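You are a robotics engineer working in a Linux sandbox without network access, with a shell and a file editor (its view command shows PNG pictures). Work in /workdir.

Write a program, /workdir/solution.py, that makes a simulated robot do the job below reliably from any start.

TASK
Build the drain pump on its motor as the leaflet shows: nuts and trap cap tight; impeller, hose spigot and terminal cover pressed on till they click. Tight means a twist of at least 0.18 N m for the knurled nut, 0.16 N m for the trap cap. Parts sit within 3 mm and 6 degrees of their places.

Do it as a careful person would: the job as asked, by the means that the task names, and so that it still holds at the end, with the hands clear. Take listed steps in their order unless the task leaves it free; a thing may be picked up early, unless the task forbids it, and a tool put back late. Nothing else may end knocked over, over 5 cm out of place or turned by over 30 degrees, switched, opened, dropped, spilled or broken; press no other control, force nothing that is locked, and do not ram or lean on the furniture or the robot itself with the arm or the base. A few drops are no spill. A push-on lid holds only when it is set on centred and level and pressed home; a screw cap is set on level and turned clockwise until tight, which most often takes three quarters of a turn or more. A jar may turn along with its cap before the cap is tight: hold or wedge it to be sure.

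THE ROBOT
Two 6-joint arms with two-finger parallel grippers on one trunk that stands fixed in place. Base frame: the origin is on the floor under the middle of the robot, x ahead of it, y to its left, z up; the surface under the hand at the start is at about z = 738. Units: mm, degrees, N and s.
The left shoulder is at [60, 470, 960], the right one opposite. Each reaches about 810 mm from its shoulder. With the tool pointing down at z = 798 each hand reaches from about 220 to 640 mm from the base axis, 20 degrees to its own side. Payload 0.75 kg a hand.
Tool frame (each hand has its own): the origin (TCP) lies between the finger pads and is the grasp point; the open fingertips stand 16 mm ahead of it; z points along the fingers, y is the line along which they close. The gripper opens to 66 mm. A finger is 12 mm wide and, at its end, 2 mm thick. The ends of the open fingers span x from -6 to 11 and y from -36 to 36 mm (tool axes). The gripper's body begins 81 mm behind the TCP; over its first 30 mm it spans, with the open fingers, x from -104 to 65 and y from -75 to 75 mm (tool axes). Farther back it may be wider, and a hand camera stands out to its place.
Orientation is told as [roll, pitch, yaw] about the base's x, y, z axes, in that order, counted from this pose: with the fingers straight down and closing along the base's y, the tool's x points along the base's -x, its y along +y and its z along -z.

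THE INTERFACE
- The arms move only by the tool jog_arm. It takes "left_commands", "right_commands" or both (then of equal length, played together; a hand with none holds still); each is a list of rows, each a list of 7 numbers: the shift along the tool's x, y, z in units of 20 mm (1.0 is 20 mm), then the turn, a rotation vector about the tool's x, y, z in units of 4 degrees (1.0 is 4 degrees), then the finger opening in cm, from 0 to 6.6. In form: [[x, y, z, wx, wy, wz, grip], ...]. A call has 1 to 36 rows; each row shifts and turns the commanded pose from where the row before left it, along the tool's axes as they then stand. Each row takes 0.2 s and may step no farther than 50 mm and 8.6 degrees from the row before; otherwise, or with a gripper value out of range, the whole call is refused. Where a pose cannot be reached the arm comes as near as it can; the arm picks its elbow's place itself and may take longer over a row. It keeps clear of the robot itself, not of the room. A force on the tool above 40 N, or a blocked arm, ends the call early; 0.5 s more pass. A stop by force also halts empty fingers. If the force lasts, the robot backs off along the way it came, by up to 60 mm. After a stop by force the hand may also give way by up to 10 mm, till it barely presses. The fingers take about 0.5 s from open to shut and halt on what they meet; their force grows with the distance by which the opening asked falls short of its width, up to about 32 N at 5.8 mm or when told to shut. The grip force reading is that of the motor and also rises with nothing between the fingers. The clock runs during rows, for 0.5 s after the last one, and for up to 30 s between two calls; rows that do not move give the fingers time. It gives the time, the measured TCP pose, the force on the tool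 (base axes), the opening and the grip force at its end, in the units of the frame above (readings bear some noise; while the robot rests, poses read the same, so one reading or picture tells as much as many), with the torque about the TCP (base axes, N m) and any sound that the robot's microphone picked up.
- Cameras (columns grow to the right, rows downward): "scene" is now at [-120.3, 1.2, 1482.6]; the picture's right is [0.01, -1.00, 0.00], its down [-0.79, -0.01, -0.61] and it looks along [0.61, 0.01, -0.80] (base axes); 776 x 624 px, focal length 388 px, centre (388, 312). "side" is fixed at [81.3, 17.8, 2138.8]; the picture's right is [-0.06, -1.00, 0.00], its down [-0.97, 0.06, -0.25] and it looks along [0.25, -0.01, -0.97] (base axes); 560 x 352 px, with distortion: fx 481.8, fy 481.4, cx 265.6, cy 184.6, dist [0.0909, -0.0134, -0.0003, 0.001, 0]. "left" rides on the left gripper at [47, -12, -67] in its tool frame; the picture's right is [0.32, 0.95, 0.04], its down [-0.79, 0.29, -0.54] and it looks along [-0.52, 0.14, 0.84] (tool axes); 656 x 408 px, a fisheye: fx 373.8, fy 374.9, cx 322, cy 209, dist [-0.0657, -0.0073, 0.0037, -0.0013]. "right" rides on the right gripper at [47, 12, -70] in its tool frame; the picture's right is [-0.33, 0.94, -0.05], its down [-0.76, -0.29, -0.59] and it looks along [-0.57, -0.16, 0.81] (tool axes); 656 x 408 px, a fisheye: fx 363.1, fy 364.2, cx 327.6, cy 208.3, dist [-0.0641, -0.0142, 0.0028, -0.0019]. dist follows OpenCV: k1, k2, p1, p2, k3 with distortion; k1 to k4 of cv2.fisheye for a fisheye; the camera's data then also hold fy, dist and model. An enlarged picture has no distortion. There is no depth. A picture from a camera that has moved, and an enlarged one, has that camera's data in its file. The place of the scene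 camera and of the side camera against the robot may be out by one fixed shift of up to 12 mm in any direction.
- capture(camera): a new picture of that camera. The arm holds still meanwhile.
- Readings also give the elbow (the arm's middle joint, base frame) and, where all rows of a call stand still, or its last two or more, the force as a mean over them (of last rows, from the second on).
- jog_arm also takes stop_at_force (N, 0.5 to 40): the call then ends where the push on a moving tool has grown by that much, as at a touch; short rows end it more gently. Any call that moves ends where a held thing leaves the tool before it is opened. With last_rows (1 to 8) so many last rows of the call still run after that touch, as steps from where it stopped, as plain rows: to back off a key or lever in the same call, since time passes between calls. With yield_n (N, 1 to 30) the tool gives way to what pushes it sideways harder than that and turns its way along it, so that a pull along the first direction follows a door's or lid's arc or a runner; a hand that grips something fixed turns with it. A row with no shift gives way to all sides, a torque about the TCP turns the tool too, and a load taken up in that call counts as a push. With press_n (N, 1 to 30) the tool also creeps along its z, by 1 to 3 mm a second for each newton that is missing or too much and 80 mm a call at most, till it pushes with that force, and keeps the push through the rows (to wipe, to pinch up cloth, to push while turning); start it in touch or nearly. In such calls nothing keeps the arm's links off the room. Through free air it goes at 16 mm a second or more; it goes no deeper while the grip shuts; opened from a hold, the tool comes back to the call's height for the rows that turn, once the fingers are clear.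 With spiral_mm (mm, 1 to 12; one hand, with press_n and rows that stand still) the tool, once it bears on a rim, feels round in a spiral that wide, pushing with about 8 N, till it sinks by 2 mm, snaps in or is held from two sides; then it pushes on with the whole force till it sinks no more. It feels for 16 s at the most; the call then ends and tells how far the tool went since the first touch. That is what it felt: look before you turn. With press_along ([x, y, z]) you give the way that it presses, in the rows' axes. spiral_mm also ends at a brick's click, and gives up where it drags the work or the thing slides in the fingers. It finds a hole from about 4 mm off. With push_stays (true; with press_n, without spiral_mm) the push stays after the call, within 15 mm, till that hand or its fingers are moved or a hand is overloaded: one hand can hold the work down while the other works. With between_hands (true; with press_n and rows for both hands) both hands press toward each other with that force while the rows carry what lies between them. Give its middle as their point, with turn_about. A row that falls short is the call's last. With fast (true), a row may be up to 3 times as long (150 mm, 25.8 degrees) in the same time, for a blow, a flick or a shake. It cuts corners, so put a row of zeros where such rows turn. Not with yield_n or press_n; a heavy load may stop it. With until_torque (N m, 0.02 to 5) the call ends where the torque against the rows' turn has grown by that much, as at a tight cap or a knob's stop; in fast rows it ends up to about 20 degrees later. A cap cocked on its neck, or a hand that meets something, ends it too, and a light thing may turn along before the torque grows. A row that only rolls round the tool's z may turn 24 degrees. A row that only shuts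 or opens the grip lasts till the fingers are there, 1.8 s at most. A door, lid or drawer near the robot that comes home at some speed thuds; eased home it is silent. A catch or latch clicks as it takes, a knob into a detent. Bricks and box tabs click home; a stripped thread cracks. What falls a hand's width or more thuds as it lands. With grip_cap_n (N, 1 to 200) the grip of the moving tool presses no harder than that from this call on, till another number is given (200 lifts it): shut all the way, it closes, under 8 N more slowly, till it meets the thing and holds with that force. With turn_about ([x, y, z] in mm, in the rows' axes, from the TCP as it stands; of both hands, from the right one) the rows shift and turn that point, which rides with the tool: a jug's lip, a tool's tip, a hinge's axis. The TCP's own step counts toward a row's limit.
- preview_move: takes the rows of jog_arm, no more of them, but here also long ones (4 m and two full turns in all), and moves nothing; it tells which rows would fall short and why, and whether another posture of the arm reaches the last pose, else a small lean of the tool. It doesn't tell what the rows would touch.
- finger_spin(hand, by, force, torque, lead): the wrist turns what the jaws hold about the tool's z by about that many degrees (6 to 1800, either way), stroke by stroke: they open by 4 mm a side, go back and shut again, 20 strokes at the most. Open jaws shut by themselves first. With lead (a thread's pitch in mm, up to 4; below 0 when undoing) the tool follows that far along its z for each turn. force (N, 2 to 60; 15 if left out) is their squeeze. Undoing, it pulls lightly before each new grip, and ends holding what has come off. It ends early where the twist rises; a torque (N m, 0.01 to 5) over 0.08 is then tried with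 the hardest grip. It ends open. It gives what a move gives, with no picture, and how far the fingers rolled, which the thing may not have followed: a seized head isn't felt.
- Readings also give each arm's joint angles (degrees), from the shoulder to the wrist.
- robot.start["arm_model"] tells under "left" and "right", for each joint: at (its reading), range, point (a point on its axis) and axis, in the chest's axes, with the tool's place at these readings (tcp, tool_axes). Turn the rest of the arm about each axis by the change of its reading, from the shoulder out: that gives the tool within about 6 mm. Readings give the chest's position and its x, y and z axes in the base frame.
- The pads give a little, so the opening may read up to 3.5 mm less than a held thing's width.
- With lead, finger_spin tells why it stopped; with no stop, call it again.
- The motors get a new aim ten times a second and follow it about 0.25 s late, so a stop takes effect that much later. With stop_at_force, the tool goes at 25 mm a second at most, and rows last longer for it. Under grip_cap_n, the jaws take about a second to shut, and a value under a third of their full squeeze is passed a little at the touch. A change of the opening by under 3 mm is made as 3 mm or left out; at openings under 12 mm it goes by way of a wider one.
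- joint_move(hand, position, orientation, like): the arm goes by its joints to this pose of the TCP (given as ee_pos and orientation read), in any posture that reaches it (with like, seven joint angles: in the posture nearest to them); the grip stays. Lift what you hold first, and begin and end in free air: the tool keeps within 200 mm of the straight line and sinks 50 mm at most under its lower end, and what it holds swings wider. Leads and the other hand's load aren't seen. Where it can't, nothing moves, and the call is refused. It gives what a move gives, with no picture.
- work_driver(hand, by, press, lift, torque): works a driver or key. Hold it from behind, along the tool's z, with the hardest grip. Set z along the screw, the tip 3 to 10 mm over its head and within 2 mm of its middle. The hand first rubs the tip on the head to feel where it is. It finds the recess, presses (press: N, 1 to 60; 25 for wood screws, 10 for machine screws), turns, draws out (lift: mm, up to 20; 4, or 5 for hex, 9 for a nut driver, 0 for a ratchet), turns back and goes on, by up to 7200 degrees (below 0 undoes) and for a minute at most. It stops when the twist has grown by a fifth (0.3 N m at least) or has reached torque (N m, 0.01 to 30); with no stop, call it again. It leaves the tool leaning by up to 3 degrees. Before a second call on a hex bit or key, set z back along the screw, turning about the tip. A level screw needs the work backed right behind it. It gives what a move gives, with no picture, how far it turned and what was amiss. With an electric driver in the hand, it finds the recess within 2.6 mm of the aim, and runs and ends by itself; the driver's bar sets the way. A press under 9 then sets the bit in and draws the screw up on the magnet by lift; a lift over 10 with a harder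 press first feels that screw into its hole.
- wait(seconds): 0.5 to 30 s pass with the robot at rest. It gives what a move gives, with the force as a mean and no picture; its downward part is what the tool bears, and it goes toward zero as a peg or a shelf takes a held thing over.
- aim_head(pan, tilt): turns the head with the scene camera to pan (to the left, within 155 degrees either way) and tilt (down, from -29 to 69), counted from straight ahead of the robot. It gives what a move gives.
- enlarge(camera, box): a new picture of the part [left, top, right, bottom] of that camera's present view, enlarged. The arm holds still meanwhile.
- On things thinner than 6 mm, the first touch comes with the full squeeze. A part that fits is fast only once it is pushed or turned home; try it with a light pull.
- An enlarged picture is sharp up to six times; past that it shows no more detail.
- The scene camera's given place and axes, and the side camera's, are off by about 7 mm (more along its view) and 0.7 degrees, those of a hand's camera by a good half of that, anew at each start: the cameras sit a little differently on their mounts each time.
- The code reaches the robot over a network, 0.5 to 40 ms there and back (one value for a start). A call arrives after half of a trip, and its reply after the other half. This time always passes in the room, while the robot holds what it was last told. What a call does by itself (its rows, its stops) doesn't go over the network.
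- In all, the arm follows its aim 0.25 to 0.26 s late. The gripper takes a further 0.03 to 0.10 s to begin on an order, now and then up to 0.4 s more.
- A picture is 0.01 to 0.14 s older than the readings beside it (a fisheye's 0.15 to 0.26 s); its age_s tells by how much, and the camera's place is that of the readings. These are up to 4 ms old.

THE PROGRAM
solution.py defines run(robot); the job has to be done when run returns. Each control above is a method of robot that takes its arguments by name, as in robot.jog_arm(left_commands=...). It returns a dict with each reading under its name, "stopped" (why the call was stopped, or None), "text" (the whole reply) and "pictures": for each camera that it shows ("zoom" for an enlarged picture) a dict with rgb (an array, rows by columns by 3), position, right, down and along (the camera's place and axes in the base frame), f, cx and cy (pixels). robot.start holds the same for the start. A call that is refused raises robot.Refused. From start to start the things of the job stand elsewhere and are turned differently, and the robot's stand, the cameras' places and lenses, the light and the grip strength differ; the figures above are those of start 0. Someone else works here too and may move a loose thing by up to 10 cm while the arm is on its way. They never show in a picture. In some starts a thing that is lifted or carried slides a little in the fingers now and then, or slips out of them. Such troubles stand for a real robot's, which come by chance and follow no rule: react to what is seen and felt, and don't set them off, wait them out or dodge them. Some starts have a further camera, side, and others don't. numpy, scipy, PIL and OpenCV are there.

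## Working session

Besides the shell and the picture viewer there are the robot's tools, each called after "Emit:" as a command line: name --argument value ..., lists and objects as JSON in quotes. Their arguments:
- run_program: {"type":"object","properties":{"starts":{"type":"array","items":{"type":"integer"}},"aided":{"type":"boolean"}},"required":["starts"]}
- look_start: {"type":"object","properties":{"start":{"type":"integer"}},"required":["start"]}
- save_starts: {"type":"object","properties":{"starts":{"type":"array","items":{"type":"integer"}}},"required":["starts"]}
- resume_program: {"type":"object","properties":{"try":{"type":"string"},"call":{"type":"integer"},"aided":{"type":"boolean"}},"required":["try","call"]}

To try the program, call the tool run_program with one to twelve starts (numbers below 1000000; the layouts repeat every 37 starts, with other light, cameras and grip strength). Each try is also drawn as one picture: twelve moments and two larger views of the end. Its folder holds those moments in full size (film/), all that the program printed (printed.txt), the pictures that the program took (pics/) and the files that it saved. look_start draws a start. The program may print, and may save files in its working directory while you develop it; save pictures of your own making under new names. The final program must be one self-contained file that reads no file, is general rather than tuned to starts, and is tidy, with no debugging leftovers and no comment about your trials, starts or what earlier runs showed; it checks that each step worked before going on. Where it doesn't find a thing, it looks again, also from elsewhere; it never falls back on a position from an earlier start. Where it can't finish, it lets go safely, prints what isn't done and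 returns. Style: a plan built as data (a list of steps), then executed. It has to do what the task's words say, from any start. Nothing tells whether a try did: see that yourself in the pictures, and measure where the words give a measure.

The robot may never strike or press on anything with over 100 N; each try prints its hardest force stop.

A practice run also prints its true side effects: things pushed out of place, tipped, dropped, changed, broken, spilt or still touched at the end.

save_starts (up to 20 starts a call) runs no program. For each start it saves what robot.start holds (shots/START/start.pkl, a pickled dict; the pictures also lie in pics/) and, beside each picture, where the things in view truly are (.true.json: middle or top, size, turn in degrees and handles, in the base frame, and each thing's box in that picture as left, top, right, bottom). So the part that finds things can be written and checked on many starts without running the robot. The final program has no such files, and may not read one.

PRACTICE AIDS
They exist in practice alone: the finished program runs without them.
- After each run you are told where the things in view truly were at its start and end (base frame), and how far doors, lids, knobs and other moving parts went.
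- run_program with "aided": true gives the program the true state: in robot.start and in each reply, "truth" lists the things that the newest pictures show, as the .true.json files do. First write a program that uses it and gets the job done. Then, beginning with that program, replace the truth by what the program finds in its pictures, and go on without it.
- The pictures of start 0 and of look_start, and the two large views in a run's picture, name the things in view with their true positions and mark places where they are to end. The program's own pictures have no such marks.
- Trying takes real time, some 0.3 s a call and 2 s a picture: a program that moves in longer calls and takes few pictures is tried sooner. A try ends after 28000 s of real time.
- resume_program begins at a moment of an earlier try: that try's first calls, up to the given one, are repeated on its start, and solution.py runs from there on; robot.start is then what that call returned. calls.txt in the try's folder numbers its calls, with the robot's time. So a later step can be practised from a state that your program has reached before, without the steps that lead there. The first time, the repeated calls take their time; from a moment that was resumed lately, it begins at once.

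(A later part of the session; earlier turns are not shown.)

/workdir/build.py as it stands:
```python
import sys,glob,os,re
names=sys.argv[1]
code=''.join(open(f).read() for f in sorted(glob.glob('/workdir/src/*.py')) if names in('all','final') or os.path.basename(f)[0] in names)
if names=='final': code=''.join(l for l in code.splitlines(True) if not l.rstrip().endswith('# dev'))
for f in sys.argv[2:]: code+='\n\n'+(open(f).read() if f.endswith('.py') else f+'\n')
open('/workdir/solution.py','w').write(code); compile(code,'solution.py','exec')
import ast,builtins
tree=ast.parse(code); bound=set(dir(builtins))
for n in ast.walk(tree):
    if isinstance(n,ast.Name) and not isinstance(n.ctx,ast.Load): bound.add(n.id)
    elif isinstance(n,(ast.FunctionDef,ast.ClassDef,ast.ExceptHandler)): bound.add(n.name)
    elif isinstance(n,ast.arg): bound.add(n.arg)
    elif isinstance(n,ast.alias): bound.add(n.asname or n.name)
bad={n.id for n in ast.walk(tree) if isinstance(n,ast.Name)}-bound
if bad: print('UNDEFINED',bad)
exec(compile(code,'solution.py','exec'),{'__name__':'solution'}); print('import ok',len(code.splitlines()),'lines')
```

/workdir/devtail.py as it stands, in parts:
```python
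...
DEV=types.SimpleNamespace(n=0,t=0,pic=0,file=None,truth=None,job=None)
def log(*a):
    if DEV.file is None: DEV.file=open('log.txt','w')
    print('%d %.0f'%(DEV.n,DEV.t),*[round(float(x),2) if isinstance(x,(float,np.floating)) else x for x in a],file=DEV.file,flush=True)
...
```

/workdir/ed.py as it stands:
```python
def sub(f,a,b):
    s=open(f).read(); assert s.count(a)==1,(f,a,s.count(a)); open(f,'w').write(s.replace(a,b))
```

```bash
cd /workdir && cat src/c_parts.py src/g_world.py
```

```text
# ---------------------------------------------------------------- the pump, at its nominal size

STUDS = [tuple(60 * toward(angle * DEG)[:2]) for angle in (90, -35, 215)]
AXIS, OUTLET, TERMINALS = (0, 0), tuple(62 * toward(28 * DEG)[:2]), (0, -72.2)


def turned_part(*outline):
    return Model([(0, 0, outline)])


@functools.lru_cache(maxsize=None)
def squeezed_seal(dent, inner=7.3, outer=16.2, height=15):
    """The shaft seal when it is pressed in from both sides along y, so that it bulges along x."""
    def radius(round_radius, angle):
        return round_radius + dent * (0.45 * math.cos(angle) ** 2 - math.sin(angle) ** 2)

    angles = np.linspace(0, 2 * math.pi, 25)
    rims = [[radius(r, a) * toward(a) + z * Z for a in angles] for r in (inner, outer) for z in (0.4, height - 0.4)]
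    return Model(blockers=[(radius(inner, a) + 0.5, radius(outer, a) - 0.7, -outer / 8, outer / 8, 0.4, height - 0.4, a) for a in angles[1:]],
                 lines=[pair for rim in rims for pair in zip(rim, rim[1:])])


MOTOR = Model(
    [(0, 0, [(24, 6), (24, 46.6), (37, 46.6), (37, 54), (23.9, 54), (23.9, 56.8), (17.4, 56.8), (17, 45), (11, 45), (11, 12)])]
    + [(x, y, [(6.9, 6), (6.9, 90.3), (3, 90.3), (3, 114), (2.2, 115), (0, 115)]) for x, y in STUDS],
    [(-75, 75, -105, 80, 5.5, 6, 0), (-24.2, 24.2, -90, -56, 42, 45.7, 0), (-14.2, 14.2, -79.3, -65, 45.7, 51.4, 0),
     (-44, 44, -90.4, -88.6, 6, 44.2, 0), (-44, 44, -45.3, -43.5, 6, 44.2, 0),
     (4, 10, -72.5, -71.9, 51.4, 60.8, 0), (-10, -4, -72.5, -71.9, 51.4, 60.8, 0)]
    + [(30, 68.5, -8.5, 8.5, 47, 53.7, heading(stud)) for stud in STUDS],
    [(-40, 40, -88, -46, 7, 42, 0), (-31, 31, -44, 12, 14, 35, 0), (-28, 28, -95, -90, 14, 35, 0)])
HOUSING = Model(
    [(0, 0, [(29.5, 0), (37, 0), (37, 46), (35, 48), (28, 48), (28, 64), (24, 64), (24, 75), (23, 76), (20.4, 76),
             (18.9, 74.5), (18.9, 42.4), (11.6, 42.4), (11.6, 40), (29.5, 40), (29.5, 0)]),
     (*OUTLET, [(0, 16), (16.6, 16), (16.6, 38), (13, 38), (13, 52.5), (12, 53.6), (10.6, 53.6), (9.4, 52.4), (9.4, 34), (0, 34)])]
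    + [(x, y, [(3.7, 36), (10.6, 36), (10.6, 48), (3.7, 48), (3.7, 36)]) for x, y in STUDS],
    [(33, 54, -4.9, 4.9, 36.4, 47.6, heading(stud)) for stud in STUDS],
    [(33, 50, -8, 8, 18, 36, heading(OUTLET))])
ROTOR = turned_part((0, 0), (8, 0), (9.9, 2), (9.9, 32.3), (9.2, 33), (6.5, 33), (6.5, 53.9), (5.3, 55.1), (3, 55.1),
                    (3, 63.3), (2.2, 64.2), (0, 64.2))
SEAL = turned_part((6.9, 0), (15.4, 0), (16.4, 1), (16.4, 14), (15.4, 15), (8.15, 15), (6.9, 13.75), (6.9, 0))
IMPELLER = Model([(0, 0, [(0, 0), (8, 0), (8, 20.5), (6.5, 22), (0, 22)])],
                 [(7, 22, -1.45, 1.45, 0.1, 11.8, yaw * DEG) for yaw in (45, 135, 225, 315)])
GASKET = turned_part((25, 0), (28.2, 0), (28.95, 0.8), (28.95, 7.4), (28.35, 8), (25.75, 8), (25, 7.2), (25, 0))
RUBBER = (GASKET, SEAL)
NUT = turned_part((3.25, 0), (7, 0), (7, 5.2), (12.4, 5.2), (12.4, 14.95), (11.35, 16), (3.25, 16), (3.25, 0))
VALVE = turned_part((0, 0), (8, 0), (8.95, 1), (8.95, 20), (8.95, 22.5), (6, 26), (0, 26))
SPIGOT = turned_part((14.5, 0), (16.5, 0), (16.5, 29), (14.4, 31), (11.1, 31), (11.1, 51), (10, 52), (7.8, 52), (7.8, 27),
                     (13.4, 27), (13.4, 1.2), (14.5, 0))
STRAINER = turned_part((0, 0), (16.5, 0), (18.55, 1.6), (18.55, 39.4), (17.95, 40), (15.45, 40), (15.45, 3), (0, 3))
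CAP = turned_part((0, 26), (24.5, 26), (24.5, 0), (27.95, 0), (27.95, 27.9), (26.95, 29), (0, 29))
COVER = Model([], [(-18, 18, -11, 11, 0, 20, 0), (-14.7, 14.7, -7.7, 7.7, 0, 3, 0)])
BLOCK = Model([(0, 0, [(11, 20.02), (11, -0.02)])], [(-30, 30, -30, 30, 0, 20, 0)])

WOOD, BLACK, PALE, BLUE, GREEN, RED, YELLOW, UNSEEN = range(8)
# A grip is across the part's axis, which crosses the pads `ahead` of the tool's z. Rubber is held by a `dent`
# of so many mm. A cant of 90 degrees takes the part by its ends. A ring is taken by its wall, `aside` of its axis.
Grip = namedtuple("Grip", "height width ahead dent cant aside", defaults=(3.0, 0, 0, 0))
# paint: a colour, then (colour, normal, offset) for what lies beyond a plane;
# postures: (tilt, spin) in degrees in which it can lie, the usual one first;
# period: the turn in degrees after which it fits again, 0 for any turn;
# pinch: the grip to fit the part with; waist: the grip to carry it with; squeeze in N
Kind = namedtuple("Kind", "name model paint postures period pinch waist squeeze", defaults=(None, None, 200))
UP, SIDE, OVER = (0, 0), (90, 0), (180, 0)
KINDS = {kind.name: kind for kind in [
    Kind("motor", MOTOR, [BLACK, (RED, -Y, 46), (PALE, -Z, -6.1)], [UP], 360),
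    Kind("housing", HOUSING, [PALE], [UP], 360, Grip(75.3, 48), Grip(75.3, 48), 30),
    Kind("magnet rotor", ROTOR, [BLACK, (PALE, Z, 33.1)], [UP, SIDE], 0, Grip(50, 13), Grip(28, 20), 15),
    Kind("shaft seal", SEAL, [BLUE], [UP, SIDE], 0, Grip(13, 33, 3, 3.8), Grip(11, 33, 3, 3.8), 10),
    Kind("impeller", IMPELLER, [PALE], [UP, SIDE, (135, 0)], 90, Grip(19.5, 16), Grip(20, 16), 30),
    Kind("gasket ring", GASKET, [RED], [UP], 0, Grip(7, 4, 3, 1.8, 8, 27), Grip(7, 4, 3, 1.8, 0, 27)),
    Kind("knurled nut", NUT, [BLACK], [UP, SIDE, OVER], 0, Grip(12.5, 25, 0), Grip(12.5, 25), 30),
    Kind("check valve", VALVE, [RED, (BLACK, Z, 20)], [UP, SIDE, OVER], 0, Grip(22, 18), Grip(16, 18), 12),
    Kind("hose spigot", SPIGOT, [PALE], [SIDE, UP, OVER], 0, Grip(40, 22), Grip(21, 33), 30),
    Kind("coin strainer", STRAINER, [GREEN], [UP, SIDE, OVER], 0, Grip(36, 37), Grip(28, 37), 12),
    Kind("trap cap", CAP, [BLACK], [UP, SIDE, OVER], 0, Grip(16, 56, 0), Grip(16, 56), 25),
    Kind("terminal cover", COVER, [YELLOW], [UP, SIDE, (90, 90), OVER], 180, Grip(14, 22), Grip(12, 22), 25),
    Kind("rotor block", BLOCK, [WOOD], [UP, SIDE], 90),
]}


# ---------------------------------------------------------------- the hand, in the tool's frame

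# rail, hand camera, body with the spare camera mount, wrist: (x0, x1, half width, z0, z1)
HAND_BOXES = [(-30, 24, 77, -110, -79), (20, 64, 26, -92, -67), (-118, 24, 29, -150, -98), (-42, 42, 42, -240, -150)]
HAND_CORNERS = np.array([(x, y, z1) for x0, x1, half, _, z1 in HAND_BOXES for x in (x0, x1) for y in (-half, half)])
PINCH = 10.0 * Z


def finger_edges(width):
    """The edges of both fingers that stand out in a hand camera's picture, in the tool's frame."""
    edges = [((-1.27, -0.07, 16), (-15.71, 3.96, -24)), ((8.61, 3.52, 14), (14.25, 15.76, -14)), ((8.21, -0.07, 16), (-1.27, -0.07, 16))]
    return Model(lines=[[(x, side * (width / 2 + y), z) for x, y, z in edge] for edge in edges for side in (-1, 1)])


def hand_room(points, opening):
    """How near a hand comes to any of these points of its tool frame; negative where it meets them."""
    x, y, z = points[:, 0], np.abs(points[:, 1]), points[:, 2]
    back = np.clip(16 - z, 0, 75)
    solids = [(x - 8.5 - 0.25 * back, -1.5 - 0.4 * back - x, y - opening / 2 - np.minimum(2.5 + 0.44 * back, 30), z - 16, -81 - z)]
    solids += [(x0 - x, x - x1, y - half, z0 - z, z - z1) for x0, x1, half, z0, z1 in HAND_BOXES]
    room = 200.0
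    for gaps in solids:
        gaps = np.array(gaps)
        room = (np.linalg.norm(np.maximum(gaps, 0), axis=0) + np.minimum(gaps.max(0), 0)).min(initial=room)
    return room


# ---------------------------------------------------------------- the things on the bench

# Points on the robot's own stand: its front edge, and the turret under each shoulder.
STAND = np.array([(181, y, z) for y in range(-650, 651, 10) for z in (780, 805, 835)]
                 + [(60, y, z) + 76 * toward(angle * DEG) for y in (-470, 470) for z in (850, 880, 910) for angle in range(-90, 91, 9)])


class Thing:
    """A part that rides on the table, on a hand or on the motor. `step` is the one that fitted it,
    `origin` holds the poses of tool and part when it was last taken from the table."""
    step = origin = None

    def __init__(self, kind, bench):
        self.kind, self.bench, self.parent, self.anchor = kind, bench, None, None

    @property
    def keys(self):
        return [self] + self.parent.keys

    @property
    def model(self):
        if self.kind.model is SEAL and isinstance(self.parent, Arm):
            return squeezed_seal(round(self.kind.pinch.width - 0.3 - self.parent.width / self.bench.scale) / 2)
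        return self.kind.model

    @property
    def loose(self):
        return self.parent is self.bench and self is not self.bench.motor

    def put(self, parent, where, shifts, turns):
        """Notes a new pose, unsure by so many mm and degrees in the parent's axes."""
        self.parent, self.anchor = parent, inv(parent.pose()) @ where
        self.bench.belief.reset(self, 0, np.zeros(6))
        self.loosen(shifts, turns)

    def loosen(self, shifts, turns):
        self.bench.belief.loosen(self, np.r_[np.broadcast_to(shifts, 3), np.broadcast_to(turns, 3) * DEG])

    def pose(self):
        step = self.bench.belief[self]
        return self.parent.pose() @ pose(self.anchor[:3, 3] + step[:3], rot(step[3:]) @ self.anchor[:3, :3])

    def middle(self):
        return apply(self.pose(), Z * self.kind.model.height * self.bench.scale / 2)

    def cloud(self, where=None):
        return apply(self.pose() if where is None else where, self.kind.model.cloud * self.bench.scale)


class Bench:
    """The table and all that is known to stand on it."""
    keys = ["bench"]

    def __init__(self, belief):
        self.motor = Thing(KINDS["motor"], self)
        self.belief, self.things, self.fallen = belief, [self.motor], []
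        self.clutter, self.ground = np.zeros((0, 3)), np.zeros((0, 2))
        belief.reset("bench", [1.0, 738.0], [0.05, 7.0])

    @property
    def scale(self):
        return self.belief["bench"][0]

    @property
    def top(self):
        return self.belief["bench"][1]

    @property
    def doubt(self):
        """How unsure the size of a thing in a picture is, as a share."""
        return self.belief.deviation("bench")[0] + 0.01

    def pose(self):
        return pose(Z * self.top)

    def missing(self, kind):
        return (len(STUDS) if kind.model is NUT else 1) - sum(thing.kind is kind for thing in self.things)

    def nominal(self, where):
        return pose(where[:3, 3] / self.scale, where[:3, :3])

    def rest(self, thing, where, shift, turn):
        thing.put(self, where, (shift, shift, 0.15), (0.1, 0.1, turn))

    def obstacles(self, *but):
        """Points on everything that a hand has to keep clear of."""
        return np.vstack([STAND, self.clutter] + [thing.cloud() for thing in self.things if thing not in but])

    def see(self, eye, view, thing, least=0.33, search=True):
        """Fits a thing's model to a picture and learns from it; False if it is not there."""
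        def predict():
            return self.nominal(inv(eye.camera()) @ thing.pose())

        keys, camera, model = list(dict.fromkeys(eye.keys + thing.keys + self.keys)), inv(eye.camera()), thing.model
        sight = unit(apply(camera, thing.middle()))
        others = [(other.kind.model, self.nominal(camera @ other.pose())) for other in self.things if other is not thing
                  and norm(np.cross(sight, apply(camera, other.middle()))) < model.radius + other.kind.model.radius + 35]
        before = predict()  # dev
        fit = (view.find if search else view.refine)(model, predict(), 1.3 * self.belief.spread(predict, keys), others)
        fit = view.refine(model, fit.pose, spread_about(pose(Z * model.height / 2), 2.0, 1.5), others, widths=(2.0, 1.1))
        seen = fit.support > least and fit.count > 25 and self.belief.update(predict, keys, fit, max(model.radius, model.height / 3), 0.8 if thing.kind.model in RUBBER else 0.16)
        show(view, thing, fit, others, seen, before)  # dev
        return seen
```

```bash
cd /workdir && cat src/h_plan.py; cat devtail.py; cat st.sh lg.sh gl.sh
```

```text
# ---------------------------------------------------------------- choosing holds and ways

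Hold = namedtuple("Hold", "arm lean yaw grip")
Pull = namedtuple("Pull", "cost hold post stage goal swept in_the_way")
YAWS = range(0, 360, 15)
UPRIGHT_REACH, POST_GRIP = 562, Grip(69, 13.8)
LEANS = (0, 15, 28, 34, 40, 46, 52)
CARRY_LEANS = (*LEANS, 62, 75, 90, 105, 118, 128, 134, 140, 146, 160, 180, -40, -90, -140)


class Planner:
    def __init__(self, bench, arms):
        self.bench, self.arms, self.tried = bench, arms, []

    def grasp(self, hold):
        """The tool's pose in the frame of the part that it holds."""
        grip, side, scale = hold.grip, hold.arm.sign, self.bench.scale
        axes = rot(-X * side * grip.cant * DEG) @ rot(-Y * hold.lean * DEG) @ FINGERS_DOWN
        pinch = pose((0, side * grip.aside * scale, (grip.height - 6) * scale + 6), axes)
        return upright((0, 0, 0), hold.yaw * DEG) @ pinch @ pose(-PINCH - grip.ahead * X)

    def width(self, kind, hold):
        return self.bench.scale * (36 if kind.model is COVER and 45 < hold.yaw % 180 < 135 else hold.grip.width)

    def effort(self, arm, tool, opening, obstacles):
        """How awkward this pose is for the arm; infinite where it is out of reach or blocked."""
        wrist = tool[:3, 3] - HAND_LENGTH * tool[:3, 2] - arm.shoulder
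        span = max(norm(wrist), norm(wrist + 30 * Z))
        if tool[2, 2] > -0.5 or abs(tool[2, 1]) > 0.55 or not 150 < span < 594:
            return math.inf
        q = inverse(tool, arm.shoulder) - arm.zeros()
        if (q < JOINT_LOW + JOINT_MARGIN).any() or (q > JOINT_HIGH - JOINT_MARGIN).any() or q[4] < 15 * DEG or abs(q[3]) > 110 * DEG:
            return math.inf
        room = min(hand_room(apply(inv(tool), obstacles), opening), apply(tool, HAND_CORNERS)[:, 2].min() - self.bench.top)
        if tool[0, 3] < 340:
            # The robot keeps its hands off its own stand by its readings, not by their true place.
            room = min(room, hand_room(apply(inv(forward(q, arm.shoulder)), STAND), Arm.WIDE) - 8)
        if room < 1.5 or apply(tool, 14 * Z)[2] - abs(tool[2, 1]) * opening / 2 < self.bench.top + 1:
            return math.inf
        return 30 / room + max(0, span - 560) / 25 + (q[5] / 2) ** 4 + 3 * (1 + tool[2, 2]) + 6 * abs(tool[2, 1]) + 0.15 / q[4] ** 2

    def holds(self, kind, where, grip, leans, obstacles, yaws=None):
        """All ways of holding a part at this pose, with their efforts."""
        obstacles = obstacles[np.hypot(*(obstacles - where[:3, 3])[:, :2].T) < 260]
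        yaws = yaws or (YAWS[::6] if kind.model is COVER else YAWS)
        options = {}
        arms = [arm for arm in self.arms if norm((where[:3, 3] - arm.shoulder)[:2]) < 790]
        leans = [lean for lean in leans if abs(abs(lean) - tilt(where)) < 60]
        for arm, lean, yaw in itertools.product(arms, leans, yaws):
            hold = Hold(arm, lean, yaw, grip)
            tool = where @ self.grasp(hold)
            effort = self.effort(arm, tool, min(self.width(kind, hold) + 8, Arm.WIDE), obstacles)
            if effort < math.inf:
                # A grip that has been tried before at this place did not get the part away.
                options[hold] = effort + sum((0.4 + 1.3 * tool[:3, 1] @ old[:3, 1]) ** 2 for old in self.tried if norm((tool - old)[:3, 3]) < 20)
        return options

    @staticmethod
    def matches(first, second, period=0):
        """(effort, hold, hold) for the best way of going from each first hold to a second one."""
        def key(hold):
            return hold.arm, hold.lean, hold.yaw % period if period else 0, round(hold.grip.cant / 90)

        best = {key(hold): hold for hold in sorted(second, key=second.get, reverse=True)}
        return [(effort + second[best[key(hold)]], hold, best[key(hold)]) for hold, effort in first.items() if key(hold) in best]

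    def spots(self, thing, obstacles):
        """Free places on the table: the roomiest in each zone of the arms' reach, and many more."""
        grid = self.bench.ground[(np.abs(self.bench.ground - (425, 0)) < (175, 500)).all(1)]
        room = cKDTree(obstacles[:, :2]).query(grid)[0] - max(thing.kind.model.radius, 22) * self.bench.scale
        for other in self.bench.things:
            if other is not thing:
                outline = cv2.convexHull(other.cloud()[:, :2].astype(np.float32))
                near = np.flatnonzero(np.hypot(*(grid - other.middle()[:2]).T) < other.kind.model.radius)
                room[[i for i in near if cv2.pointPolygonTest(outline, tuple(grid[i]), False) > 0]] = 0
        merit = np.minimum(room, 60) - 0.03 * np.hypot(*(grid - thing.middle()[:2]).T)
        far = [np.hypot(*(grid - arm.shoulder[:2]).T) for arm in self.arms]
        found = {}
        for (own, other), (near, reach) in itertools.product((far, far[::-1]), [(560, 560), (560, 650), (560, 700), (650, 650), (470, 2000)]):
            fits = np.flatnonzero((own < near) & (own > 330) & (other < reach) & (room > 14))
            if len(fits):
                found[fits[merit[fits].argmax()]] = True
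        more = []
        for i in np.argsort(np.maximum(*far) - 4 * np.minimum(room, 35)):
            if room[i] > 8 and len(more) < 45 and np.hypot(*(grid[more] - grid[i]).T).min(initial=99) > 40:
                more.append(i)
        return grid[list(found)], grid[more]

    def resting(self, thing, spot, axes):
        where = pose((*spot, 0), axes) @ pose(-Z * thing.kind.model.height / 2)
        return shifted(where, Z * (self.bench.top - thing.cloud(where)[:, 2].min()))

    def carry_holds(self, kind, where, obstacles):
        """All ways of holding a part at this pose to move it over the table."""
        holds = self.holds(kind, where, kind.waist, CARRY_LEANS, obstacles)
        if kind.model is COVER:
            askew = self.holds(kind, where, kind.waist, LEANS, obstacles, [*YAWS[1::6], *YAWS[5::6]])
            holds.update({hold: effort + 4.5 for hold, effort in askew.items()})
        if abs(tilt(where) - 90) < 10 and kind.model.height < 55 and not kind.model.lines:
            for cant in (-90, 90):
                ends = self.holds(kind, where, kind.waist._replace(height=kind.model.height / 2, width=kind.model.height, cant=cant), (0,), obstacles)
                holds.update({hold: effort + 6 for hold, effort in ends.items()})
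        return holds

    def first_hop(self, thing, remaining, keep_out=None):
        """The first of the fewest moves over the table after which the part stands well.
        remaining(pose) is the effort left from such a pose. Gives the hold, and the pose and hold to set it down."""
        kind, obstacles = thing.kind, self.bench.obstacles(thing)
        picks, period = self.carry_holds(kind, thing.pose(), obstacles), kind.period
        best, more = self.spots(thing, obstacles if keep_out is None else np.vstack([obstacles, keep_out]))
        standing = [rot(Z * yaw * DEG) for yaw in range(0, period or 1, 30)]
        lying = [rot(Z * yaw * DEG) @ rot(Y * 90 * DEG) for yaw in (45, 135, 225, 315) if tilt(thing.pose()) > 20]
        stops, efforts = [], []
        for spots, postures in ((best, standing), (more, standing), (best, lying)) if picks else ():
            for spot, axes in itertools.product(spots, postures):
                where = self.resting(thing, spot, axes)
                stops.append((where, {hold: effort for hold, effort in self.carry_holds(kind, where, obstacles).items() if effort < 8}))
                efforts.append(remaining(where) if tilt(axes) < 20 or keep_out is not None else math.inf)
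            for _ in range(3):
                onward = {}
                for (where, holds), rest in zip(stops, efforts):
                    for hold, effort in holds.items():
                        if effort + rest < onward.get(hold, (math.inf,))[0]:
                            onward[hold] = effort + rest, where
                totals = {hold: effort for hold, (effort, _) in onward.items()}
                efforts = [min([rest] + [8 + match[0] for match in self.matches(holds, totals, period)]) for (_, holds), rest in zip(stops, efforts)]
            ways = self.matches(picks, totals, period)
            if ways:
                _, pick, place = min(ways, key=lambda way: way[0])
                return pick, onward[place][1], place
        raise Trouble(f"no way to move the {kind.name}")

    def shortfall(self, where, sites):
        """How far the worst of these sites lies beyond an upright hand's reach, with the motor at this pose."""
        def distance(arm, site):
            out = (apply(where, np.array([*site, 0]) * self.bench.scale) - arm.shoulder)[:2]
            # The axis keeps well inside, which leaves room to pass parts between the hands.
            # The wrist cannot turn its camera straight outward, so the hand leans out over a cover on the far side.
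            return norm(out) + 62 * (site == AXIS or site == TERMINALS and unit(out) @ where[:2, 1] < -0.91)

        return max(min(distance(arm, site) for arm in self.arms) for site in set(sites)) - UPRIGHT_REACH

    def pull(self, sites):
        """The best way to draw the motor by a post toward a shoulder until these sites are within reach."""
        bench, motor, pulls = self.bench, self.bench.motor, []
        loose = [thing for thing in bench.things if thing.loose]
        fixed = bench.obstacles(*[thing for thing in loose if thing.kind.waist])
        plate = np.array(list(itertools.product(np.linspace(-75, 75, 11), np.linspace(-105, 80, 13), [0]))) * bench.scale
        for arm, stud in itertools.product(self.arms, STUDS):
            post, poses = pose(np.array([*stud, 0]) * bench.scale), [motor.pose()]
            foot = (poses[0] @ post)[:3, 3]
            way = unit((arm.shoulder - foot) * (1, 1, 0))
            while len(poses) < 34 and self.shortfall(poses[-1], sites) > -8:
                balance = apply(poses[-1], -20 * Y)
                poses.append(shifted(turned(poses[-1], np.cross((poses[-1] @ post)[:3, 3] - balance, way) * 8e-4, balance), 10 * way))
            holds = self.holds(motor.kind, poses[0] @ post, POST_GRIP, LEANS, fixed[np.hypot(*(fixed - foot)[:, :2].T) > 8.5])
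            efforts, stages = {}, {}
            for hold in (hold for hold in holds if hold.arm is arm and (foot - poses[0][:3, 3]) @ way > -47):
                # The post creeps out of fingers that close across the pull, so these draw it a short way only.
                tool = poses[0] @ post @ self.grasp(hold)
                across = abs(np.cross(way, tool[:3, 1])[2])
                count = sum(norm(rotvec(inv(poses[0]) @ where)) < 28 * DEG for where in poses[:16 if across < 0.55 else 7])
                stages[hold] = [shifted(tool, 10 * i * way) for i in range(count)]
                swung = motor.cloud(poses[count - 1])[np.hypot(*(MOTOR.cloud[:, :2] - stud).T) > 8.5]
                efforts[hold] = holds[hold] + 15 * across ** 2 + self.effort(arm, stages[hold][-1], 22, np.vstack([swung, bench.obstacles(*bench.things)]))
            if min(efforts.values(), default=math.inf) < math.inf:
                hold, swept = min(efforts, key=efforts.get), np.vstack([apply(where, plate) for where in poses[::-2]])
                room = {thing: cKDTree(swept[:, :2]).query(thing.cloud()[:, :2])[0] for thing in loose}
                hands = [inv(tool) for tool in stages[hold][::-2]]
                ahead = [thing for thing in loose if (thing.middle() - motor.middle()) @ way > 0]
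                in_the_way = [thing for thing in ahead if thing.kind.waist
                              and min(room[thing].min() - 18, *(hand_room(apply(hand, thing.cloud()), 40) - 10 for hand in hands)) < 0]
                rubbing = sum(np.mean(room[thing] < 12) ** 0.5 for thing in ahead if not thing.kind.waist)
                overhang = cKDTree(bench.ground).query(apply(poses[-1], plate)[:, :2])[0].max()
                cost = (10 * len(poses) + 4 * efforts[hold] + 1.5 * norm(rotvec(inv(poses[0]) @ poses[-1])) / DEG + 0.12 * max(0, overhang - 30) ** 2
                        + sum(20 + 1.2 * thing.kind.model.radius for thing in in_the_way) + 1500 * rubbing)
                pulls.append(Pull(cost, hold, post, poses[len(stages[hold]) - 1], poses[-1], swept, in_the_way))
        if not pulls:
            raise Trouble("the motor is out of reach")
        return min(pulls, key=lambda pull: pull.cost)

    def way(self, arm, target, load=None):
        """Joint readings up, across at a clear height and down to the target."""
        start, obstacles = arm.pose(), self.bench.obstacles(load)
        tree = cKDTree(obstacles)
        carried = apply(inv(start), load.cloud()[::3]) if load else np.array([PINCH])
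        for height in self.bench.top + np.arange(70, 400, 30):
            up, over = arm.raised(start, height), arm.raised(target, height)
            rise, first, fall = arm.line(start, up), arm.line(over, over)[0], arm.line(over, target, 25.0)
            count = int(max(norm((over - up)[:3, 3]) / 36, np.abs(first - rise[-1]).max() / (7 * DEG))) + 1
            across = [rise[-1] + (first - rise[-1]) * i / count for i in range(count + 1)]
            if all(hand_room(apply(inv(tool), obstacles), arm.WIDE) > 24 and tree.query(apply(tool, carried), distance_upper_bound=26)[0].min() > 26
                   and apply(tool, carried)[:, 2].min() > self.bench.top + 35 for tool in map(arm.pose, across)):
                break
        return rise + across + fall
import pickle,time,io,os,sys,types,traceback
np.set_printoptions(precision=2,suppress=True,linewidth=200)
DEV=types.SimpleNamespace(n=0,t=0,pic=0,file=None,truth=None,job=None)
def log(*a):
    if DEV.file is None: DEV.file=open('log.txt','w')
    print('%d %.0f'%(DEV.n,DEV.t),*[round(float(x),2) if isinstance(x,(float,np.floating)) else x for x in a],file=DEV.file,flush=True)
def show(view,thing,fit,others,seen,before):
    if not hasattr(view,'im'):
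        DEV.pic+=1; view.no=DEV.pic; view.im=(255*(view.rgb[:,:,::-1]/255.)**.65).astype(np.uint8).copy()
        cv2.drawContours(view.im,cv2.findContours(1-view.free,cv2.RETR_LIST,cv2.CHAIN_APPROX_SIMPLE)[0],-1,(160,80,0),1)
    for p in view.samples(thing.model,fit.pose,others,9)[0]: cv2.circle(view.im,(int(p[0]*16),int(p[1]*16)),14,(0,255,0) if seen else (0,0,255),-1,cv2.LINE_AA,4)
    os.makedirs('v',exist_ok=True); cv2.imwrite('v/%03d.jpg'%view.no,view.im)
    log('  see',view.no,thing.kind.name,'ok' if seen else 'NO',fit.support,fit.count,(untwist(inv(before)@fit.pose)*[1,1,1,57.3,57.3,57.3]).round(1),'range',100*(norm(apply(fit.pose,Z*thing.kind.model.height/2))/norm(apply(before,Z*thing.kind.model.height/2))-1),type(thing.parent).__name__,round(norm(before[:3,3])))
class Spy:
    def __init__(s,r): s.r=r; s.start=r.start; s.Refused=r.Refused
    def __getattr__(s,k):
        def f(**kw):
            o=getattr(s.r,k)(**kw); DEV.n+=1; DEV.t=o.get('t',DEV.t); DEV.truth=o.get('truth') or DEV.truth
            odd={k:v for k,v in o.items() if v and not k.startswith(('left','right','chest','head')) and k not in('t','text','pictures','truth')}
            if odd: log('   !',k,odd)
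            if k=='finger_spin': log('   !',o['text'][:400].split('\nt:')[0])
            return o
        return f
SHARED={**{('kind',k):v for k,v in KINDS.items()},**{('model',k):v.model for k,v in KINDS.items()}}
def checkpoint(job,name):
    class P(pickle.Pickler):
        def persistent_id(s,o):
            if isinstance(o,Spy): return 'robot'
            if isinstance(o,type) and globals().get(o.__name__) is o: return ('class',o.__name__)
            if isinstance(o,(Kind,Model)): return next(k for k,v in SHARED.items() if v is o)
    os.makedirs('cp',exist_ok=True)
    with open('cp/%s.pkl'%name,'wb') as f: P(f).dump((DEV.n,DEV.pic,job))
    log('CHECKPOINT',name,'call',DEV.n)
def restore(robot,path):
    class U(pickle.Unpickler):
        def persistent_load(s,k): return robot if k=='robot' else globals()[k[1]] if k[0]=='class' else SHARED[k]
    DEV.n,DEV.pic,job=U(open(path,'rb')).load()
    return job
NAMES={'pump motor':'motor','pump housing':'housing'}
def get_truth(job):
    T=job.robot.capture(camera='scene').get('truth') or []
    for t in T: t['name']=NAMES.get(t['name'],t['name'])
    return T
def truth_report(job,step):
    T=DEV.truth or []
    m=[t for t in T if t['name'].endswith('motor')]
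    if not m: return
    m=m[0]; s=m['size'][1]/185; M=upright([*m['centre'][:2],m['foot_top_z'][0]],m['yaw']*DEG)@pose([0,12.5*s,0])
    for t in T:
        c=apply(inv(M),t['centre'])/s-(*step.site,step.seat+KINDS[step.part].model.height/2)-np.array([5.8,12.8,0])*(step.part=='housing')
        if NAMES.get(t['name'],t['name'])==step.part and norm(c[:2])<50: log('  TRUTH',step.part,c.round(1),'tilt',t.get('tilt'),'yaw',t.get('yaw'),'motor',m['centre'][:2],m['yaw'])
def truth_moves(job):
    if not DEV.truth: return
    for t in get_truth(job):
        e=[th.middle()-t['centre'] for th in job.bench.things if th.kind.name==t['name'] and th.parent]
        if t['name'] in KINDS and min(map(norm,e),default=99)>(22 if t['name'] in('motor','housing') else 10): log('  MOVED',t['name'],t['centre'],'tilt',t.get('tilt'),'by',min(map(norm,e),default=None))
def spied(f):
    return lambda robot: f(Spy(robot))
def resumed(path,first,last=13):
    def g(robot):
        job=restore(Spy(robot),path)
        if first=='p': job.attempt(job.arrange)
        for i in range(0 if first=='p' else first,last):
            checkpoint(job,i); job.attempt(job.fit,PLAN[i])
        checkpoint(job,last); job.stand_down()
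    return g
def guarded(f):
    def g(robot):
        try: f(robot)
        except Exception as e: log(traceback.format_exc(limit=-4)); print('EXC',repr(e)[:150])
    return g
#!/bin/bash
# st.sh run step [lines] [exclude]
awk -v a="CHECKPOINT $2 " -v b="CHECKPOINT $(( $2 + 1 )) " '$0~a{f=1} $0~b{f=0} f' runs/$1/log.txt | grep -v -E "${4:-see .* ok|  at |settle|hop }" | tr -s ' ' | sed 's/^\([0-9]*\) [0-9]* /\1 /; s/ range.*//; s/\(\.[0-9]\)[0-9]\([] ]\)/\1\2/g' | cut -c1-130 | head -${3:-40}
#!/bin/bash
# lg.sh run [from-call] [exclude regex]
awk -v n=${2:-0} '($1+0>=n || $1 !~ /^[0-9]+$/)' runs/$1/log.txt | grep -v -E "${3:-see .* ok|held|CHECKPOINT o}" | cut -c1-200 | tr -s ' '
r=$1; shift
for s in $*; do echo "== $s"; awk '/CHECKPOINT 3/{f=1} /CHECKPOINT 4/{f=0} f' runs/${r}_start$s/log.txt | grep -v -E "(see [0-9]+|found) (motor|magnet|shaft|housing|knurled|check|coin|trap|hose|terminal|rotor|impeller)|CHECKPOINT|hop |  at |!" | cut -d' ' -f3- | tr -s ' '| sed -e 's/gasket ring//; s/ ([78].*//; s/\] range.*//; s/ok \([0-9.]*\) .*/\1/; s/\(\.[0-9]\)[0-9]\([] ]\)/\1\2/g; s/tilt None.*//; s/\(settle[^]]*\]\).*/\1/'| cut -c1-70 | head -${N:-40} | tr '\n' ';' | sed 's/;take/\ntake/g' | tr -s ' '; echo; done
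```

```bash
cd /workdir && sed -n 256,282p src/i_job.py; ./st.sh 056_start13 11 30; echo; ./st.sh 056_start9 5 200 | grep -B14 -A3 TROUBLE | head -50;  ./st.sh 056_start9 6 200 | grep -B14 -A3 TROUBLE | head -50;  ./st.sh 056_start9 7 200 | grep -B24 -A3 TROUBLE | head -50
```

```text
                self.draw(pull)
        raise Trouble("the motor does not come within reach")

    def set_aside(self, thing, motor_pose, swept=()):
        """Moves a part well clear of where the pump is built, if possible within the nearer hand's upright reach."""
        shoulder = min((arm.shoulder for arm in self.arms), key=lambda shoulder: norm(shoulder - motor_pose[:3, 3]))
        ring = [motor_pose[:3, 3] + radius * toward(angle) for radius in (90, 135) for angle in np.arange(0, 6.3, 0.15)]
        self.hop(thing, lambda where: 12 * (norm((where[:3, 3] - shoulder)[:2]) > UPRIGHT_REACH), np.array([*ring, *swept]))

    def make_room(self, steps):
        """Moves the parts that the growing pump would shield from the hands."""
        pump, shielded = [], []
        for step in steps:
            kind = KINDS[step.part]
            for thing in self.bench.things:
                if thing.kind is kind and thing.loose and pump and norm(thing.middle() - self.motor.middle()) < 230:
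                    holds = self.planner.holds(kind, thing.pose(), kind.waist, CARRY_LEANS, np.vstack([self.bench.obstacles(thing), *pump]))
                    if min(holds.values(), default=math.inf) > 7:
                        shielded.append(thing)
            if step.seat + kind.model.height > MOTOR.height:
                pump.append(apply(self.seat(step), kind.model.cloud * self.bench.scale))
        for thing in dict.fromkeys(shielded):
            self.set_aside(thing, self.motor.pose())

    # ---- fetching a part for its seat

    def seat_holds(self, step, grip=None):
898 CHECKPOINT 11 call 898
898 take trap cap right 28 45 (16, 56, 3.0, 0, 0, 0)
905 width 57.4 58.9 22.3
909 held [10.8 0.0 23.8] [-27.1 0.0 -50.4]
914 take trap cap right 0 315 (16, 56, 0, 0, 0, 0)
921 width 57.1 58.9 22.8
925 held [ 0.8 0.0 28.2] [ -4.2 0.0 -57.1]
928 held [ 0.8 -0.0 28.4] [ -4.3 0.0 -57.1]
930 lowered [-0.2 -0.0 10.1] 3.62
931 lowered [-0.2 -0.0 10.1 ] 3.6
932 lowered [-0.1 -0.0 10.0] 3.53
936 held [ 0.8 -0.0 28.5] [ -3.9 0.0 -57.1]
938 lowered [-0.2 0.0 10.1] 3.63
939 lowered [-0.1 -0. 10.0] 3.53
940 lowered [-0.1 0.0 10.0] 3.53
944 held [ 0.8 -0.0 28.5] [ -3.6 0.0 -57.1]
947 lowered [-0.3 0.3 10.3] 3.83
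948 lowered [-0.2 0.3 10.2] 3.76
949 lowered [-0.2 0.3 10.2] 3.75
953 held [ 0.9 -0.0 28.6] [ -3.7 0.0 -57.1]
955 lowered [ 0.0 0.3 10.1] 3.67
956 lowered [ 0.1 0.4 10.0] 3.58
957 lowered [0.2 0.3 9.9] 3.48
961 held [ 0.9 -0. 28.6] [ -3.6 -0.0 -57.1]
963 lowered [-0.0 0.0 10.0] 3.57
964 lowered [ 0.0 0. 10.0] 3.58
965 lowered [0.0 0.0 9.9] 3.49
969 held [ 0.9 0.0 28.5] [ -3.8 -0.2 -57.1]
971 lowered [ 0.3 0.5 10.2 ] 3.69
972 lowered [ 0.3 0.4 10.1 ] 3.59

461 lowered [-3.4 3.1 12.8] 7.72
462 lowered [-3.3 3.0 12.8] 7.7
466 held [ 2.6 0.0 20.6] [ -2.2 0.2 -57.2]
476 lowered [-5.4 2.4 12.9] 7.81
477 lowered [-5.4 2.2 13.0] 7.9
478 lowered [-5.5 2.3 12.9] 7.78
482 held [ 2.6 0.0 20.6] [ -2.2 0.3 -57.2]
492 lowered [-4.4 4.5 13.1] 8.03
493 lowered [-4.4 4.5 13.1] 8.03
494 lowered [-4.6 4.6 13.0] 7.91
498 held [ 2.6 0.0 20.6 ] [ -2.4 0.3 -57.2]
508 lowered [-4.4 2.6 13.3] 8.26
509 lowered [-4.4 2.7 13.4] 8.27
510 lowered [-4.4 2.7 13.4 ] 8.26
512 TROUBLE the knurled nut does not go in
535 take knurled nut right 0 345 (12.5, 25, 0, 0, 0, 0)
539 see 67 knurled nut NO 0.0 339 [0. 0. 0. 0. 0. 0.]
539 see 67 knurled nut NO 0.0 339 [0. 0. 0. 0. 0. 0.]
539 TROUBLE the knurled nut is not where it was
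540 MOVED knurled nut [616.0, -201.0, 743.0] tilt 0 by 62.16
554 see 68 knurled nut NO 0.1 48 [ 2.8 4.4 0.4 -0.1 -0.9 0. ]
554 found knurled nut 1.7 [ 612.1 -204.3 741.5] 0.0
```

```bash
cd /workdir && ./lg.sh 056_start9 415 "see .* ok" | head -42 | cut -c1-150; ./st.sh 056_start8 11 400 | grep -E "lowered|TROUB|regrip|TRUTH" | tail -12
```

```text
415 663 settle 8 [2.38 1.57 0.51] [ 0.61 -0.7 0.7 -0.47 -0.55 0.49]
417 664 held [ 2.22 0.07 21.05] [ -0.41 -0.05 -57.29]
427 681 settle 8 [ 1.09 1.88 -1.4 ] [ 0.59 -0.7 0.7 -0.38 -0.7 0.28]
428 683 lowered [-4.34 3.54 12.78] 7.64
429 684 lowered [-4.44 3.51 12.78] 7.64
430 685 lowered [-4.56 3.58 12.68] 7.53
434 688 held [ 2.36 0.07 20.87] [ -1.34 0.07 -57.28]
443 704 settle 8 [1.93 2.92 0.41] [ 0.65 -0.7 0.7 -0.6 -0.65 0.62]
444 706 lowered [-4.11 3.18 12.83] 7.7
445 706 lowered [-4.15 3.28 12.83] 7.7
446 707 lowered [-4.15 3.28 12.83] 7.69
450 711 held [ 2.54 0.05 20.74] [ -2. 0.2 -57.26]
459 726 settle 8 [3.53 1.88 0.6 ] [ 0.64 -0.7 0.7 -0.47 -0.54 0.55]
460 728 lowered [-3.31 3.12 12.87] 7.72
461 729 lowered [-3.41 3.1 12.87] 7.72
462 730 lowered [-3.39 3.06 12.85] 7.7
466 733 held [ 2.62 0.04 20.66] [ -2.2 0.24 -57.25]
475 749 settle 8 [ 2.09 2.73 -0.97] [ 0.66 -0.7 0.7 -0.45 -0.55 0.47]
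476 751 lowered [-5.46 2.43 12.95] 7.81
477 752 lowered [-5.48 2.28 13.04] 7.9
478 752 lowered [-5.55 2.33 12.93] 7.78
482 756 held [ 2.6 0.03 20.63] [ -2.22 0.31 -57.25]
491 772 settle 8 [2.67 3.24 0.28] [ 0.7 -0.7 0.7 -0.49 -0.7 0.59]
492 773 lowered [-4.47 4.59 13.15] 8.03
493 774 lowered [-4.47 4.59 13.15] 8.03
494 775 lowered [-4.66 4.61 13.04] 7.91
498 778 held [ 2.64 0.01 20.6 ] [ -2.42 0.35 -57.24]
507 794 settle 8 [1.98 2.34 1.24] [ 0.62 -0.7 0.7 -0.53 -0.7 0.53]
508 796 lowered [-4.43 2.65 13.38] 8.26
509 797 lowered [-4.42 2.7 13.41] 8.27
510 798 lowered [-4.48 2.78 13.4 ] 8.26
512 800 TROUBLE the knurled nut does not go in
535 828 take knurled nut right 0 345 (12.5, 25, 0, 0, 0, 0)
539 832 see 67 knurled nut NO 0.0 339 [0. 0. 0. 0. 0. 0.] range 0.0 Bench 148
539 832 see 67 knurled nut NO 0.0 339 [0. 0. 0. 0. 0. 0.] range 0.0 Bench 148
539 832 TROUBLE the knurled nut is not where it was
540 832 MOVED knurled nut [616.0, -201.0, 743.0] tilt 0 by 62.16
554 844 see 68 knurled nut NO 0.16 48 [ 2.8 4.4 0.4 -0.1 -0.9 0. ] range 0.06 Bench 1102
554 844 found knurled nut 1.7 [ 612.12 -204.37 741.58] 0.0
558 851 take knurled nut right 0 300 (12.5, 25, 0, 0, 0, 0)
563 861 settle 1 [ 0.64 0.6 -0.37] [ 0.02 -0.06 0.19 -0.08 -0.04 0.05]
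564 862 at [ 1.15 -0.96 1.54]
954 lowered [ 1.5 -0.5 9.9] 4.63
955 lowered [ 1.3 -0.5 9.5] 4.26
961 lowered [-0.8 0.2 8.1] 2.69
962 lowered [-0.9 0.3 8.1] 2.71
963 lowered [-0.8 0.4 7.8] 2.39
984 regrip [0.0 0.0 7.1] [-0.2 -0.0] [1.8 1.1 4.3]
989 regrip [ 0.0 -0.0 7.1] [-0.2 0.0] [1.9 1.0 2.5]
1021 regrip [0.1 0.0 3.8 ] [-0.2 -0.1] [-0.1 -0.4 -0.4]
1024 regrip [ 0.2 -0.1 3.8] [-0.3 0. ] [ 0.1 -0.4 -0.3]
1055 regrip [0.2 0.0 0.7] [-0.1 -0.0] [ 0.1 -0.0 -0.2]
1058 regrip [ 0.2 -0.0 0.7] [-0.1 0.0] [ 0.2 -0.2 -0.3]
1072 TRUTH trap cap [-0.2 0.6 -0.2] tilt 0 yaw -130.0 motor [391.0, -150.0] 34.0
```

```bash
cd /workdir && ./lg.sh 056_start9 385 "zzzz" | head -22 | cut -c1-170; grep -n -E "^(40[4-9]|41[0-5])\b" runs/056_start9/calls.txt | cut -c1-220; ./lg.sh 056_start9 563 "see .* ok" | head -14 | cut -c1-150; ls runs/056_start9
```

```text
385 608 see 56 motor ok 0.77 574 [-0.2 0.1 0.4 0.2 -0.2 0.1] range -0.16 Bench 293
385 608 see 56 housing ok 0.66 403 [ 0.1 -0.5 0.3 -0. -0.3 0. ] range -0.28 Thing 247
385 608 seated True [-0.93 -0.96 0.02] 0.27
385 608 TRUTH housing [-1.4 -1.9 -0.9] tilt 0 yaw -106.0 motor [377.0, -111.0] -106.0
385 608 CHECKPOINT 5 call 385
385 608 take knurled nut right 0 45 (12.5, 25, 0, 0, 0, 0)
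390 620 see 57 knurled nut ok 0.64 330 [ 0.1 -1.3 1.6 0.1 0.2 -0. ] range -1.22 Bench 151
399 636 settle 8 [ 3.39 0.81 -0.16] [ 0.4 -0.7 0.7 -0.38 -0.7 0.39]
400 637 at [-4.09 1.23 -0.35]
401 639 settle 1 [ 1.4 1.06 -0.43] [ 0.4 -0.7 0.7 -0.47 -0.69 0.5 ]
402 640 width 22.2 23.46 32.9
406 647 see 58 knurled nut ok 0.66 140 [-0.4 -0.2 0.8 -0.1 0.3 -0. ] range -0.82 Arm 118
406 647 held [ 2.12 0.06 21.24] [ -0.44 -0.1 -57.29]
406 647 see 58 housing ok 0.62 922 [-0.4 -0.2 0.1 -0.2 0.4 -0.1] range -0.07 Thing 188
406 647 see 58 motor ok 0.83 185 [ 0.2 -0.1 -0.5 0.2 -0.1 -0.1] range 0.28 Bench 242
415 663 settle 8 [2.38 1.57 0.51] [ 0.61 -0.7 0.7 -0.47 -0.55 0.49]
417 664 see 59 knurled nut ok 0.69 139 [-0.2 -0.1 0.4 -0. -0.1 -0. ] range -0.46 Arm 117
417 664 held [ 2.22 0.07 21.05] [ -0.41 -0.05 -57.29]
417 664 see 59 housing ok 0.62 913 [ 0.1 -0. -0.1 -0.1 0.2 -0. ] range 0.09 Thing 181
417 664 see 59 motor ok 0.81 187 [ 0.1 0.1 -0.5 0.3 -0.1 -0. ] range 0.31 Bench 236
427 681 settle 8 [ 1.09 1.88 -1.4 ] [ 0.59 -0.7 0.7 -0.38 -0.7 0.28]
428 683 lowered [-4.34 3.54 12.78] 7.64
404:404 646.2 s jog_arm
405:405 647.2 s wait
406:406 647.2 s enlarge
407:407 649.2 s jog_arm
408:408 651.0 s jog_arm
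409:409 652.7 s jog_arm
410:410 654.4 s jog_arm
411:411 656.2 s jog_arm
412:412 657.9 s jog_arm
413:413 659.6 s jog_arm
414:414 661.4 s jog_arm
415:415 663.1 s jog_arm
563 861 settle 1 [ 0.64 0.6 -0.37] [ 0.02 -0.06 0.19 -0.08 -0.04 0.05]
564 862 at [ 1.15 -0.96 1.54]
564 862 settle 0 [-1.44 0.47 -1.54] [ 0.02 -0.06 0.19 -0.08 -0.04 0.05]
565 863 width 21.8 23.45 33.4
569 869 held [-1.42 0.15 20.28] [ -1.35 -0.24 -57.28]
570 871 settle 1 [-0.73 0.2 -2.38] [ 0.02 -0.19 0.08 -0.12 -0.02 0.08]
572 872 held [-1.54 0.11 20.43] [ -1.31 -0.16 -57.28]
577 881 settle 4 [-0.15 0.49 0.21] [ 0.2 -0.02 -0.1 -0.28 0.13 0.19]
578 882 lowered [-0.35 -0.83 6.51] 0.95
584 888 regrip [-0.51 0.13 5.69] [-0.33 -0.14] [-1.31 -2.1 1.71]
586 891 settle 1 [ 0.49 0.1 -0.09] [ 0.19 -0.08 0.08 -0.25 0.06 0.24]
589 895 regrip [-0.19 0.18 4.96] [-0.14 -0.17] [ 2.17 -0.13 4.94]
591 898 settle 1 [-0.39 0.49 0.49] [ 0.16 -0.08 0.12 -0.23 0. 0.25]
598 906 regrip [-0.34 0.15 4.53] [-0.35 -0.11] [0.08 0.48 0.26]
calls.txt
cp
film
film.png
log.txt
pics
printed.txt
solution.py
v
```

```bash
cd /workdir; ./lg.sh 056_start9 350 "see .* ok" | head -24 | cut -c1-150; for r in runs/056_start* runs/050_start*; do echo $r $(grep -c "settle 8" $r/log.txt) $(grep -c "settle" $r/log.txt); done; grep -h "  !" runs/056_*/log.txt | cut -d' ' -f3- | sort | uniq -c | sort -rn | head
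```

```text
350 556 take housing left 28 45 (75.3, 48, 3.0, 0, 0, 0)
355 564 settle 1 [ 0.96 -0.22 -1.01] [-0.01 -0.19 0.19 0.02 -0.04 -0.01]
356 566 at [ 0.23 0.62 -0.5 ]
356 566 settle 0 [-0.64 0.38 0.33] [-0.01 -0.19 0.19 0.02 -0.04 -0.01]
357 567 width 42.9 45.04 33.0
361 574 held [35.75 0.12 72.16] [-26.89 0.03 -50.59]
362 576 settle 1 [ 0.33 0.17 -2.41] [ 0.01 -0.48 0.63 -0.07 -0.39 0.07]
364 577 held [35.74 0.09 72.15] [-26.87 0.03 -50.6 ]
373 593 settle 8 [-0.35 -0.1 -1.59] [ 0.06 -0.61 -0.09 -0.19 -0.12 0.24]
374 596 lowered [-0.54 1.01 6.01] 6.42
375 597 lowered [-2.99 -2.14 0.45] 0.45
381 603 seated True [-0.94 -0.89 0.05] 0.3
385 608 seated True [-0.93 -0.96 0.02] 0.27
385 608 TRUTH housing [-1.4 -1.9 -0.9] tilt 0 yaw -106.0 motor [377.0, -111.0] -106.0
385 608 CHECKPOINT 5 call 385
385 608 take knurled nut right 0 45 (12.5, 25, 0, 0, 0, 0)
399 636 settle 8 [ 3.39 0.81 -0.16] [ 0.4 -0.7 0.7 -0.38 -0.7 0.39]
400 637 at [-4.09 1.23 -0.35]
401 639 settle 1 [ 1.4 1.06 -0.43] [ 0.4 -0.7 0.7 -0.47 -0.69 0.5 ]
402 640 width 22.2 23.46 32.9
406 647 held [ 2.12 0.06 21.24] [ -0.44 -0.1 -57.29]
415 663 settle 8 [2.38 1.57 0.51] [ 0.61 -0.7 0.7 -0.47 -0.55 0.49]
417 664 held [ 2.22 0.07 21.05] [ -0.41 -0.05 -57.29]
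427 681 settle 8 [ 1.09 1.88 -1.4 ] [ 0.59 -0.7 0.7 -0.38 -0.7 0.28]
runs/056_start10 0 104
runs/056_start11 0 31
runs/056_start13 0 140
runs/056_start4 1 87
runs/056_start7 3 80
runs/056_start8 0 89
runs/056_start9 11 96
runs/050_start0 0 86
runs/050_start1 3 77
runs/050_start2 2 85
runs/050_start3 0 29
runs/050_start4 14 36
runs/050_start5 2 38
runs/050_start6 0 79
     18    ! jog_arm {'heard': 'snap'}
      1    ! jog_arm {'stopped': 'stopped in row 7 (left hand): the held thing left the tool; the commanded pose is now the measured one', 'stopped in row 7 (left hand)': 'the held thing left the tool; the commanded pose is now the measured one'}
```

```bash
cd /workdir && grep CHECKPOINT runs/056_start9/log.txt | head -7 | tr '\n' ';'; python - <<'E'
from ed import sub
sub('devtail.py',"            if k=='finger_spin': log('   !',o['text'][:400].split('\\nt:')[0])\n","""            head=o.get('text','').split('t: ')[0].strip() if k in('jog_arm','joint_move') else ''
            if head and head not in DEV.heads: DEV.heads.add(head); log('   !!',head[:300])
""")
sub('devtail.py',"job=None)","job=None,heads=set())")
E
python build.py all devtail.py "run=guarded(resumed('/workdir/runs/056_start9/cp/4.pkl',4,6))"
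```

```text
52 84 CHECKPOINT p call 52;129 215 CHECKPOINT 0 call 129;158 262 CHECKPOINT 1 call 158;207 341 CHECKPOINT 2 call 207;240 387 CHECKPOINT 3 call 240;319 514 CHECKPOINT 4 call 319;385 608 CHECKPOINT 5 call 385;import ok 1946 lines
```

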